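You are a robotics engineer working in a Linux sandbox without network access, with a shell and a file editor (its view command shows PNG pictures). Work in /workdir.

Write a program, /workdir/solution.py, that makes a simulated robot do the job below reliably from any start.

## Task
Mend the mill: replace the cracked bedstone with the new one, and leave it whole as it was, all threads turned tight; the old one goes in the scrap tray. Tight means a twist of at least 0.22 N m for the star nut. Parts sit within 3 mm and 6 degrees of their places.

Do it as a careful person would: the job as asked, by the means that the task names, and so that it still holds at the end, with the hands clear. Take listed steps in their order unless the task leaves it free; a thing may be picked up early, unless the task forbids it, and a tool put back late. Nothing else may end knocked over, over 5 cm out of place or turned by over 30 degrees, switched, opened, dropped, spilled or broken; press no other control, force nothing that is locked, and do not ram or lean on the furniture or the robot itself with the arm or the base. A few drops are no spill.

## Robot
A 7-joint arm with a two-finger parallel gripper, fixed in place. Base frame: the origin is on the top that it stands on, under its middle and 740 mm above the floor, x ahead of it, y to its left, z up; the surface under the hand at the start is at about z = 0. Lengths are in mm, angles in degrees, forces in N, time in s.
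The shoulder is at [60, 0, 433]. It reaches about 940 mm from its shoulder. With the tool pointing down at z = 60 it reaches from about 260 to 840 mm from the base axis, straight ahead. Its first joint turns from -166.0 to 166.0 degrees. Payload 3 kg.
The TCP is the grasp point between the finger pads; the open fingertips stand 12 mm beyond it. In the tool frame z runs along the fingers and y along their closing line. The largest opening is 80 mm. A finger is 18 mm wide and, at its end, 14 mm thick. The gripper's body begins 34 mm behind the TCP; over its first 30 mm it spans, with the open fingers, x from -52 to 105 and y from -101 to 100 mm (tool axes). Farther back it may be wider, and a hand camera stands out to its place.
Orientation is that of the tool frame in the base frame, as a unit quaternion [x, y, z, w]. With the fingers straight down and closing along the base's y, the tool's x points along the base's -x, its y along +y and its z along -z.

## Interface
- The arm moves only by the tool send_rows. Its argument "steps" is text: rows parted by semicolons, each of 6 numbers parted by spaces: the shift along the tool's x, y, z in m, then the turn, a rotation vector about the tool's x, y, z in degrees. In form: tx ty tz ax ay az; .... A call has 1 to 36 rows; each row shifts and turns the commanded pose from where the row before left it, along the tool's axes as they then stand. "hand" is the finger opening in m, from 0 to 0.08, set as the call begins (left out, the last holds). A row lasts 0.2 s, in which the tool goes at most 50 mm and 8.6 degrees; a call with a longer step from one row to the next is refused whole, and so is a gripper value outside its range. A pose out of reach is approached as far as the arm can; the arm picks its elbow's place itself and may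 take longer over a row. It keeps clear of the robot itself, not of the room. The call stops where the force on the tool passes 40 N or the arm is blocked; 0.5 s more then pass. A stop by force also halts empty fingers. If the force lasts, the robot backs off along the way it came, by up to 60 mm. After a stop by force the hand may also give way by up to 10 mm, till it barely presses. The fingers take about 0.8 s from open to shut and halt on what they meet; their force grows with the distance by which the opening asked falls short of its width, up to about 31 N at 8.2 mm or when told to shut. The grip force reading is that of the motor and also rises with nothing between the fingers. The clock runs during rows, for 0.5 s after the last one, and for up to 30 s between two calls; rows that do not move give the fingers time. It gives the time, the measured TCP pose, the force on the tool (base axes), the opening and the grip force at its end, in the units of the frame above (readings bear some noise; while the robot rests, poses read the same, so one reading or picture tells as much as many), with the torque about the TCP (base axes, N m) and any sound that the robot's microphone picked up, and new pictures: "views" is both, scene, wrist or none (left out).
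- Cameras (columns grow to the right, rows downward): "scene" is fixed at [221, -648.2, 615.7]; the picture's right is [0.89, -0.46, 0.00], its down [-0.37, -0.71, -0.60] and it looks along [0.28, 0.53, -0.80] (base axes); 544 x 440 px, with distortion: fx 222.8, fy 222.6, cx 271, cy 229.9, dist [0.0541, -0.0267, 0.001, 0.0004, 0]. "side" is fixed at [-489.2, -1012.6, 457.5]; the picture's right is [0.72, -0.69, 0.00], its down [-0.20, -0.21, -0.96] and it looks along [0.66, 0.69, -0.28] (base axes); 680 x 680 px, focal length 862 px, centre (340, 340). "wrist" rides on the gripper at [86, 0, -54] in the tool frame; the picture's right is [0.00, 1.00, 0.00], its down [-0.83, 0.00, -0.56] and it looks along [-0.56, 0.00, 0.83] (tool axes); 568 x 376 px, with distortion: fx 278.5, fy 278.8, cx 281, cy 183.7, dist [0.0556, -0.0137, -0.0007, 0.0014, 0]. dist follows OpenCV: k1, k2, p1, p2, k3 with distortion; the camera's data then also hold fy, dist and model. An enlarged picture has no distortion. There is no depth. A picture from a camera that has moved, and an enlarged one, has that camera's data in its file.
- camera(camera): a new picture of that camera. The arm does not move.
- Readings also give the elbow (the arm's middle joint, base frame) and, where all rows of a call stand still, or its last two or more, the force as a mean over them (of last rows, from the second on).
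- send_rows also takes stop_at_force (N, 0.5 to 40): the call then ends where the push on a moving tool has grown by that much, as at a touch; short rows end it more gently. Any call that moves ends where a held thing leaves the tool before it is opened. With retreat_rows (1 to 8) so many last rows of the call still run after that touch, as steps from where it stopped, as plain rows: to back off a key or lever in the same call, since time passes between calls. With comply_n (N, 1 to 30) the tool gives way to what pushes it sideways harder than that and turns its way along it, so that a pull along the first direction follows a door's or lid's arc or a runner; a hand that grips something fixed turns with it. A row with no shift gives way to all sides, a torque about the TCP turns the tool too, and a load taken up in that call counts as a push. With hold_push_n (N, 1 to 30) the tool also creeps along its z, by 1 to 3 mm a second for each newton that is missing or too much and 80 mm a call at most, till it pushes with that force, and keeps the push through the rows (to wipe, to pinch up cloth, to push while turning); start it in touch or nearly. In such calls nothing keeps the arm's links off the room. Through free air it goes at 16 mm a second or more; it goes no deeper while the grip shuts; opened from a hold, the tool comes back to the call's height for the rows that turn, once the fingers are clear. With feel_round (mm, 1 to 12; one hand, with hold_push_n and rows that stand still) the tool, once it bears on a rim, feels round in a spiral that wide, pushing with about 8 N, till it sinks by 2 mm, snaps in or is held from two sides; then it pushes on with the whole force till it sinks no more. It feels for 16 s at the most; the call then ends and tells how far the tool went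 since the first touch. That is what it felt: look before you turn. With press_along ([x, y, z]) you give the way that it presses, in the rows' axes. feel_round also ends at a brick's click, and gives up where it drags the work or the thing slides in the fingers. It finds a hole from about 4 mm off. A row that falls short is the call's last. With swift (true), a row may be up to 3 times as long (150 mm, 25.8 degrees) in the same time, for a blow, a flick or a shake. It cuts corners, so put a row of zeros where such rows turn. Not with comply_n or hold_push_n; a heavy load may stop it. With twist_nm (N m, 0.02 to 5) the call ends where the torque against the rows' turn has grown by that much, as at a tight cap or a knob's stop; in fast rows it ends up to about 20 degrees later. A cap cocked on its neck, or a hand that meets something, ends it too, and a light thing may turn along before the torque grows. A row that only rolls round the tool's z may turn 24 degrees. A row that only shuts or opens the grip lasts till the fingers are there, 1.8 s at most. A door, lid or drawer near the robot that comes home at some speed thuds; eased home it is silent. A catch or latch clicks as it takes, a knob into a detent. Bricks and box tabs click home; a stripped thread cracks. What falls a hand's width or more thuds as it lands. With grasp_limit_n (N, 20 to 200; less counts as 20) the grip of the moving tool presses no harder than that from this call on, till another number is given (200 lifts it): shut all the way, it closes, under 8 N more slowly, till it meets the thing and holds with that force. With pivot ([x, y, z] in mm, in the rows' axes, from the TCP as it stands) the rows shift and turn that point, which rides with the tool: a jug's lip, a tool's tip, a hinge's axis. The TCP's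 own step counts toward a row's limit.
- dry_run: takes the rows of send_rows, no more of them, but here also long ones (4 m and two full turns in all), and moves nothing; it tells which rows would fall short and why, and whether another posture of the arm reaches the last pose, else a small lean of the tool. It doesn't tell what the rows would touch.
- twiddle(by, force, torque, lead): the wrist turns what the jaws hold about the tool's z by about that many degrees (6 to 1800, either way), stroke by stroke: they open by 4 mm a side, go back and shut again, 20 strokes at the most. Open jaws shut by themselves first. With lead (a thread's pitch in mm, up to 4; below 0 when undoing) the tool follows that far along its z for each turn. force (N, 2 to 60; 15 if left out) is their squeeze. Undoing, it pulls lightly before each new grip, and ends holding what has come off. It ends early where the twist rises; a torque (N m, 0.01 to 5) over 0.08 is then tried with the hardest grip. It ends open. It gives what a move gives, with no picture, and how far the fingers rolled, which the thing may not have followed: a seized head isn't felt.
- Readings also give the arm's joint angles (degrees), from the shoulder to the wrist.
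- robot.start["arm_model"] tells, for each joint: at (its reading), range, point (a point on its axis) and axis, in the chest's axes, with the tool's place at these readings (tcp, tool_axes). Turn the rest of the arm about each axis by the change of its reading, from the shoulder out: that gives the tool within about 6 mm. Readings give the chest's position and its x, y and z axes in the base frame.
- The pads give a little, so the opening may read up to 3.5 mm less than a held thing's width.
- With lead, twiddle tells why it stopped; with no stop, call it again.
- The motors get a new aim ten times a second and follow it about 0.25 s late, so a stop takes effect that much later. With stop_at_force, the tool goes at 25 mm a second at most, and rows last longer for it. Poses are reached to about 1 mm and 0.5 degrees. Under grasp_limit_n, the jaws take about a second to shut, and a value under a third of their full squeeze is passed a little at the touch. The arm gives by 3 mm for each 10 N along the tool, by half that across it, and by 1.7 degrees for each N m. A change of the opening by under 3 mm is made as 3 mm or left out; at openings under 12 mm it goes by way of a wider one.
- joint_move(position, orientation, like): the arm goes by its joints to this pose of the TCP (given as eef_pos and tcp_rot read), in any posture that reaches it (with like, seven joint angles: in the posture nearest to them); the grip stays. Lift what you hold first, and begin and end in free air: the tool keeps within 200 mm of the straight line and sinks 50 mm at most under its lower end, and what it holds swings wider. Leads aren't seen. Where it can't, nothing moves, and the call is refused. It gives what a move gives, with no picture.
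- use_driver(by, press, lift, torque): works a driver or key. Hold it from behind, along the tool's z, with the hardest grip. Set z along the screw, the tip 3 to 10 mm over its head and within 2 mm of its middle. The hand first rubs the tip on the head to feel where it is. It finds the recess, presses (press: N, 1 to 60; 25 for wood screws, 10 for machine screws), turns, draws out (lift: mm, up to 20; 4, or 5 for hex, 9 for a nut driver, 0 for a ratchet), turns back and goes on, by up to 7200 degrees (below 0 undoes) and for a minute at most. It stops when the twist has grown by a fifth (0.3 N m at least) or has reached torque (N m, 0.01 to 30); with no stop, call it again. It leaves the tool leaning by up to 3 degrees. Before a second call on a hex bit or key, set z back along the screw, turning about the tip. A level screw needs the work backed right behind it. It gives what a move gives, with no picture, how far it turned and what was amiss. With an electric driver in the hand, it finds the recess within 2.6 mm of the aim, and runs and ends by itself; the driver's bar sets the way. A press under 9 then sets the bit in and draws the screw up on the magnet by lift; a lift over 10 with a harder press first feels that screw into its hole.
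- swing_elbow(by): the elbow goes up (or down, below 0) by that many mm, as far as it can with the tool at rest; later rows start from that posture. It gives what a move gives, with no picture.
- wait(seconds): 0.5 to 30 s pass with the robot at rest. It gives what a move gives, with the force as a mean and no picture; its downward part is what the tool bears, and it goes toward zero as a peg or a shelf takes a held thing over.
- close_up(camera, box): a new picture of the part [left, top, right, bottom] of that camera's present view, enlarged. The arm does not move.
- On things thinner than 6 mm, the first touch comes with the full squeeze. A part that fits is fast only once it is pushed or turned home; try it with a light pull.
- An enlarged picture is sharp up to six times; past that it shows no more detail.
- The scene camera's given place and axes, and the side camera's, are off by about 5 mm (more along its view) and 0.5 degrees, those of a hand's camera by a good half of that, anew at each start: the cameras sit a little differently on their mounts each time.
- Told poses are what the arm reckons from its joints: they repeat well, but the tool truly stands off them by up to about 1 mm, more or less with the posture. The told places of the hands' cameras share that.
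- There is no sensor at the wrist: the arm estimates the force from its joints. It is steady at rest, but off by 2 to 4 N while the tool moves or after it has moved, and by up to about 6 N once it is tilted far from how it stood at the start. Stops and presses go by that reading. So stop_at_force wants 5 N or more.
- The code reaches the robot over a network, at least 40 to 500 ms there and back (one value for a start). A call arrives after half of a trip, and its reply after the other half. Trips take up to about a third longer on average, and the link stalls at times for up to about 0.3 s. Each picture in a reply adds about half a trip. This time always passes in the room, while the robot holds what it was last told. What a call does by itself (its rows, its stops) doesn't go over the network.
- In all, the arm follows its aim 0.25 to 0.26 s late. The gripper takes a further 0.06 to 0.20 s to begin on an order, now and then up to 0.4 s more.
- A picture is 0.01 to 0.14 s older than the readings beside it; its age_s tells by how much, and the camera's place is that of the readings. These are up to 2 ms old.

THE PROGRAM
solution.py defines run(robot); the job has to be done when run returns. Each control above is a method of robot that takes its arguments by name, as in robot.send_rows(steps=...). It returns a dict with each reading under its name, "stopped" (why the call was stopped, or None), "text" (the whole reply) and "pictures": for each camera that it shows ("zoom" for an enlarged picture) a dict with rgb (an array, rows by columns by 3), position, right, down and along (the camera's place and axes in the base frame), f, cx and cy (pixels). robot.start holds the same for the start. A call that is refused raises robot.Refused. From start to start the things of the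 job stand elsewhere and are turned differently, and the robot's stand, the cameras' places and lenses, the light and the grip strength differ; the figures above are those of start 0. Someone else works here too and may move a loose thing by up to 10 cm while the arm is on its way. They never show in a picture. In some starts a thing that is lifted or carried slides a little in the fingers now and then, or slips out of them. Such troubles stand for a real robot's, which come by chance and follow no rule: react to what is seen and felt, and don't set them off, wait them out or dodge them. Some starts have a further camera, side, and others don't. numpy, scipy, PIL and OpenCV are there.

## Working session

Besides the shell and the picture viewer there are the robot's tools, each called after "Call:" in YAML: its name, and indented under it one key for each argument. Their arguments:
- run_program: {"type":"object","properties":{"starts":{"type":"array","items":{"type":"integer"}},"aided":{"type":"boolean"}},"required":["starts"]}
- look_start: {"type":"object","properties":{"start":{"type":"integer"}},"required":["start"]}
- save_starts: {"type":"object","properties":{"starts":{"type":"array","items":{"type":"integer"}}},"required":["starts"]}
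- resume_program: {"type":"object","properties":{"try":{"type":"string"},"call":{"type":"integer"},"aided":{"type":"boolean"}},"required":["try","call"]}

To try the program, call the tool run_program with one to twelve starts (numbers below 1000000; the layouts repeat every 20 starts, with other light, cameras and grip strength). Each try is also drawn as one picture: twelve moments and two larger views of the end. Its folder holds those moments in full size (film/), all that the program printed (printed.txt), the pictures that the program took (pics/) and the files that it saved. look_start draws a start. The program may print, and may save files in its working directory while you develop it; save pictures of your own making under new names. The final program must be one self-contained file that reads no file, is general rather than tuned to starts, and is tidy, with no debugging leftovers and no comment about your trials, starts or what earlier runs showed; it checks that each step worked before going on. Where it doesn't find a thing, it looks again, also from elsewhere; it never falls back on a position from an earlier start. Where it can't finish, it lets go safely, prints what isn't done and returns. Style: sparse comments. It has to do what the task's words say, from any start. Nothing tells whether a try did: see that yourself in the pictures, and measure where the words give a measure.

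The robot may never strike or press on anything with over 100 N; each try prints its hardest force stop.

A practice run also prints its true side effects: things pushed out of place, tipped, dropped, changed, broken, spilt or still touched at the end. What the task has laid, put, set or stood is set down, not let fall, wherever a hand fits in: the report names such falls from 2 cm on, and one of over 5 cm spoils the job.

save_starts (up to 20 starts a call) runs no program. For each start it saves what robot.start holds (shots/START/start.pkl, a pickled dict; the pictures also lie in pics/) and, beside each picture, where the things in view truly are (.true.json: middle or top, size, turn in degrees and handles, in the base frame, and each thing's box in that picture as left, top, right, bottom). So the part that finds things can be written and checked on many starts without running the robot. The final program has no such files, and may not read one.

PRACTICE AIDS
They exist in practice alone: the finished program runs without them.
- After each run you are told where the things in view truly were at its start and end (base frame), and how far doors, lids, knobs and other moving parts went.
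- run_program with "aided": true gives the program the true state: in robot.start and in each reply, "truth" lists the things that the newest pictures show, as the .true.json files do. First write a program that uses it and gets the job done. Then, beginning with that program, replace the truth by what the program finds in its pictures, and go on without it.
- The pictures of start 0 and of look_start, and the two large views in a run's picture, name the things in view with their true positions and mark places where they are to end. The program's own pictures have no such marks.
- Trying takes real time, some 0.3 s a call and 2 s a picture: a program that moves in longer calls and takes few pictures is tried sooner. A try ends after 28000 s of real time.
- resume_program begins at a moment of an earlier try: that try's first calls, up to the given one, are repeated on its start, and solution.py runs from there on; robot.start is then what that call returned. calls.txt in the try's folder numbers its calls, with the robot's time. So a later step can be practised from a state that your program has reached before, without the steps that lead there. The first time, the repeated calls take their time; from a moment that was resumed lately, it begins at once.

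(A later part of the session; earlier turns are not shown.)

View /workdir/runs/069_start620/film.png

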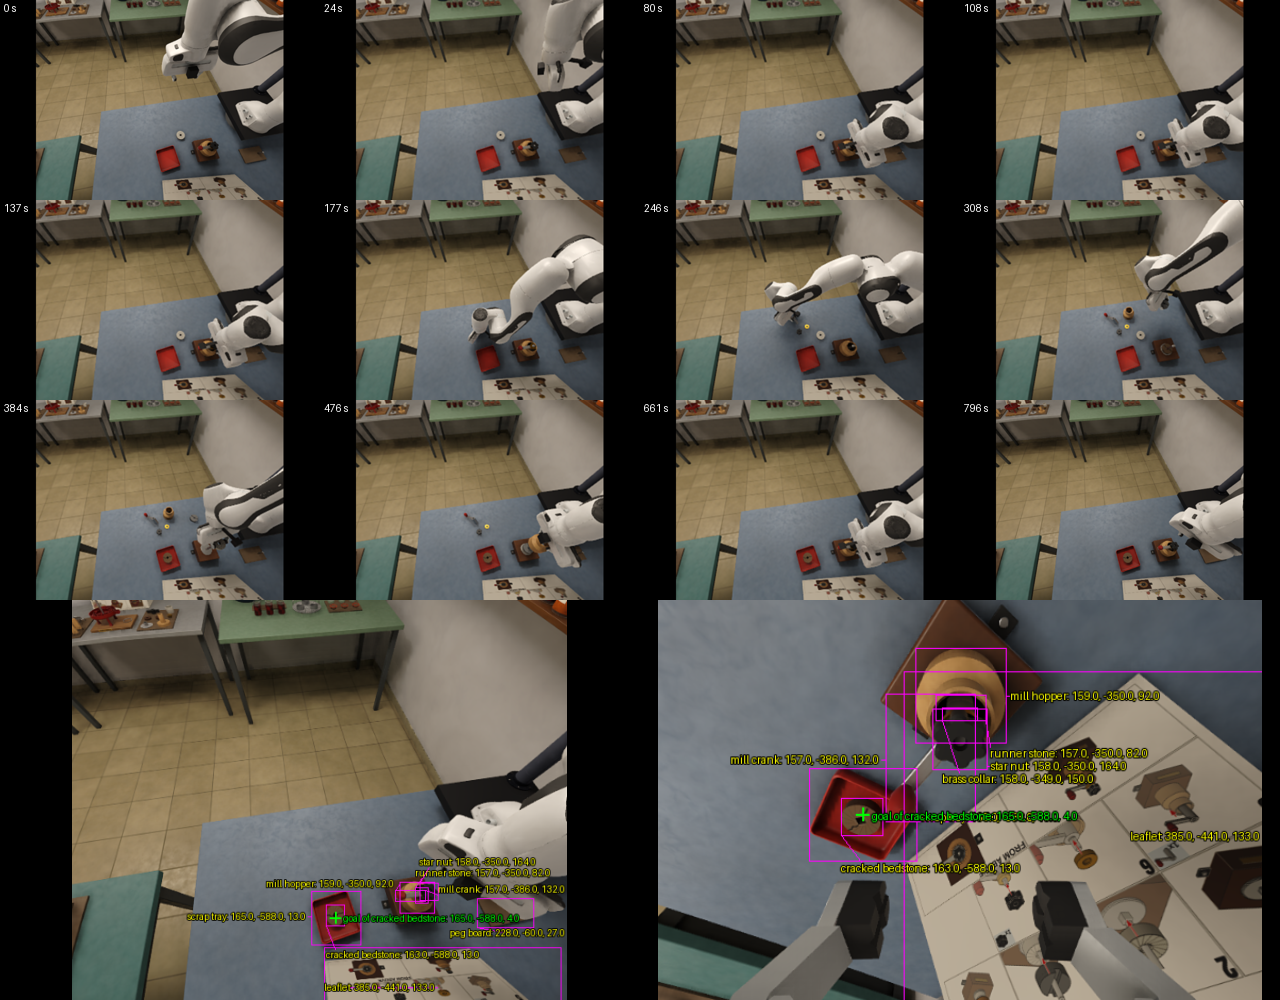

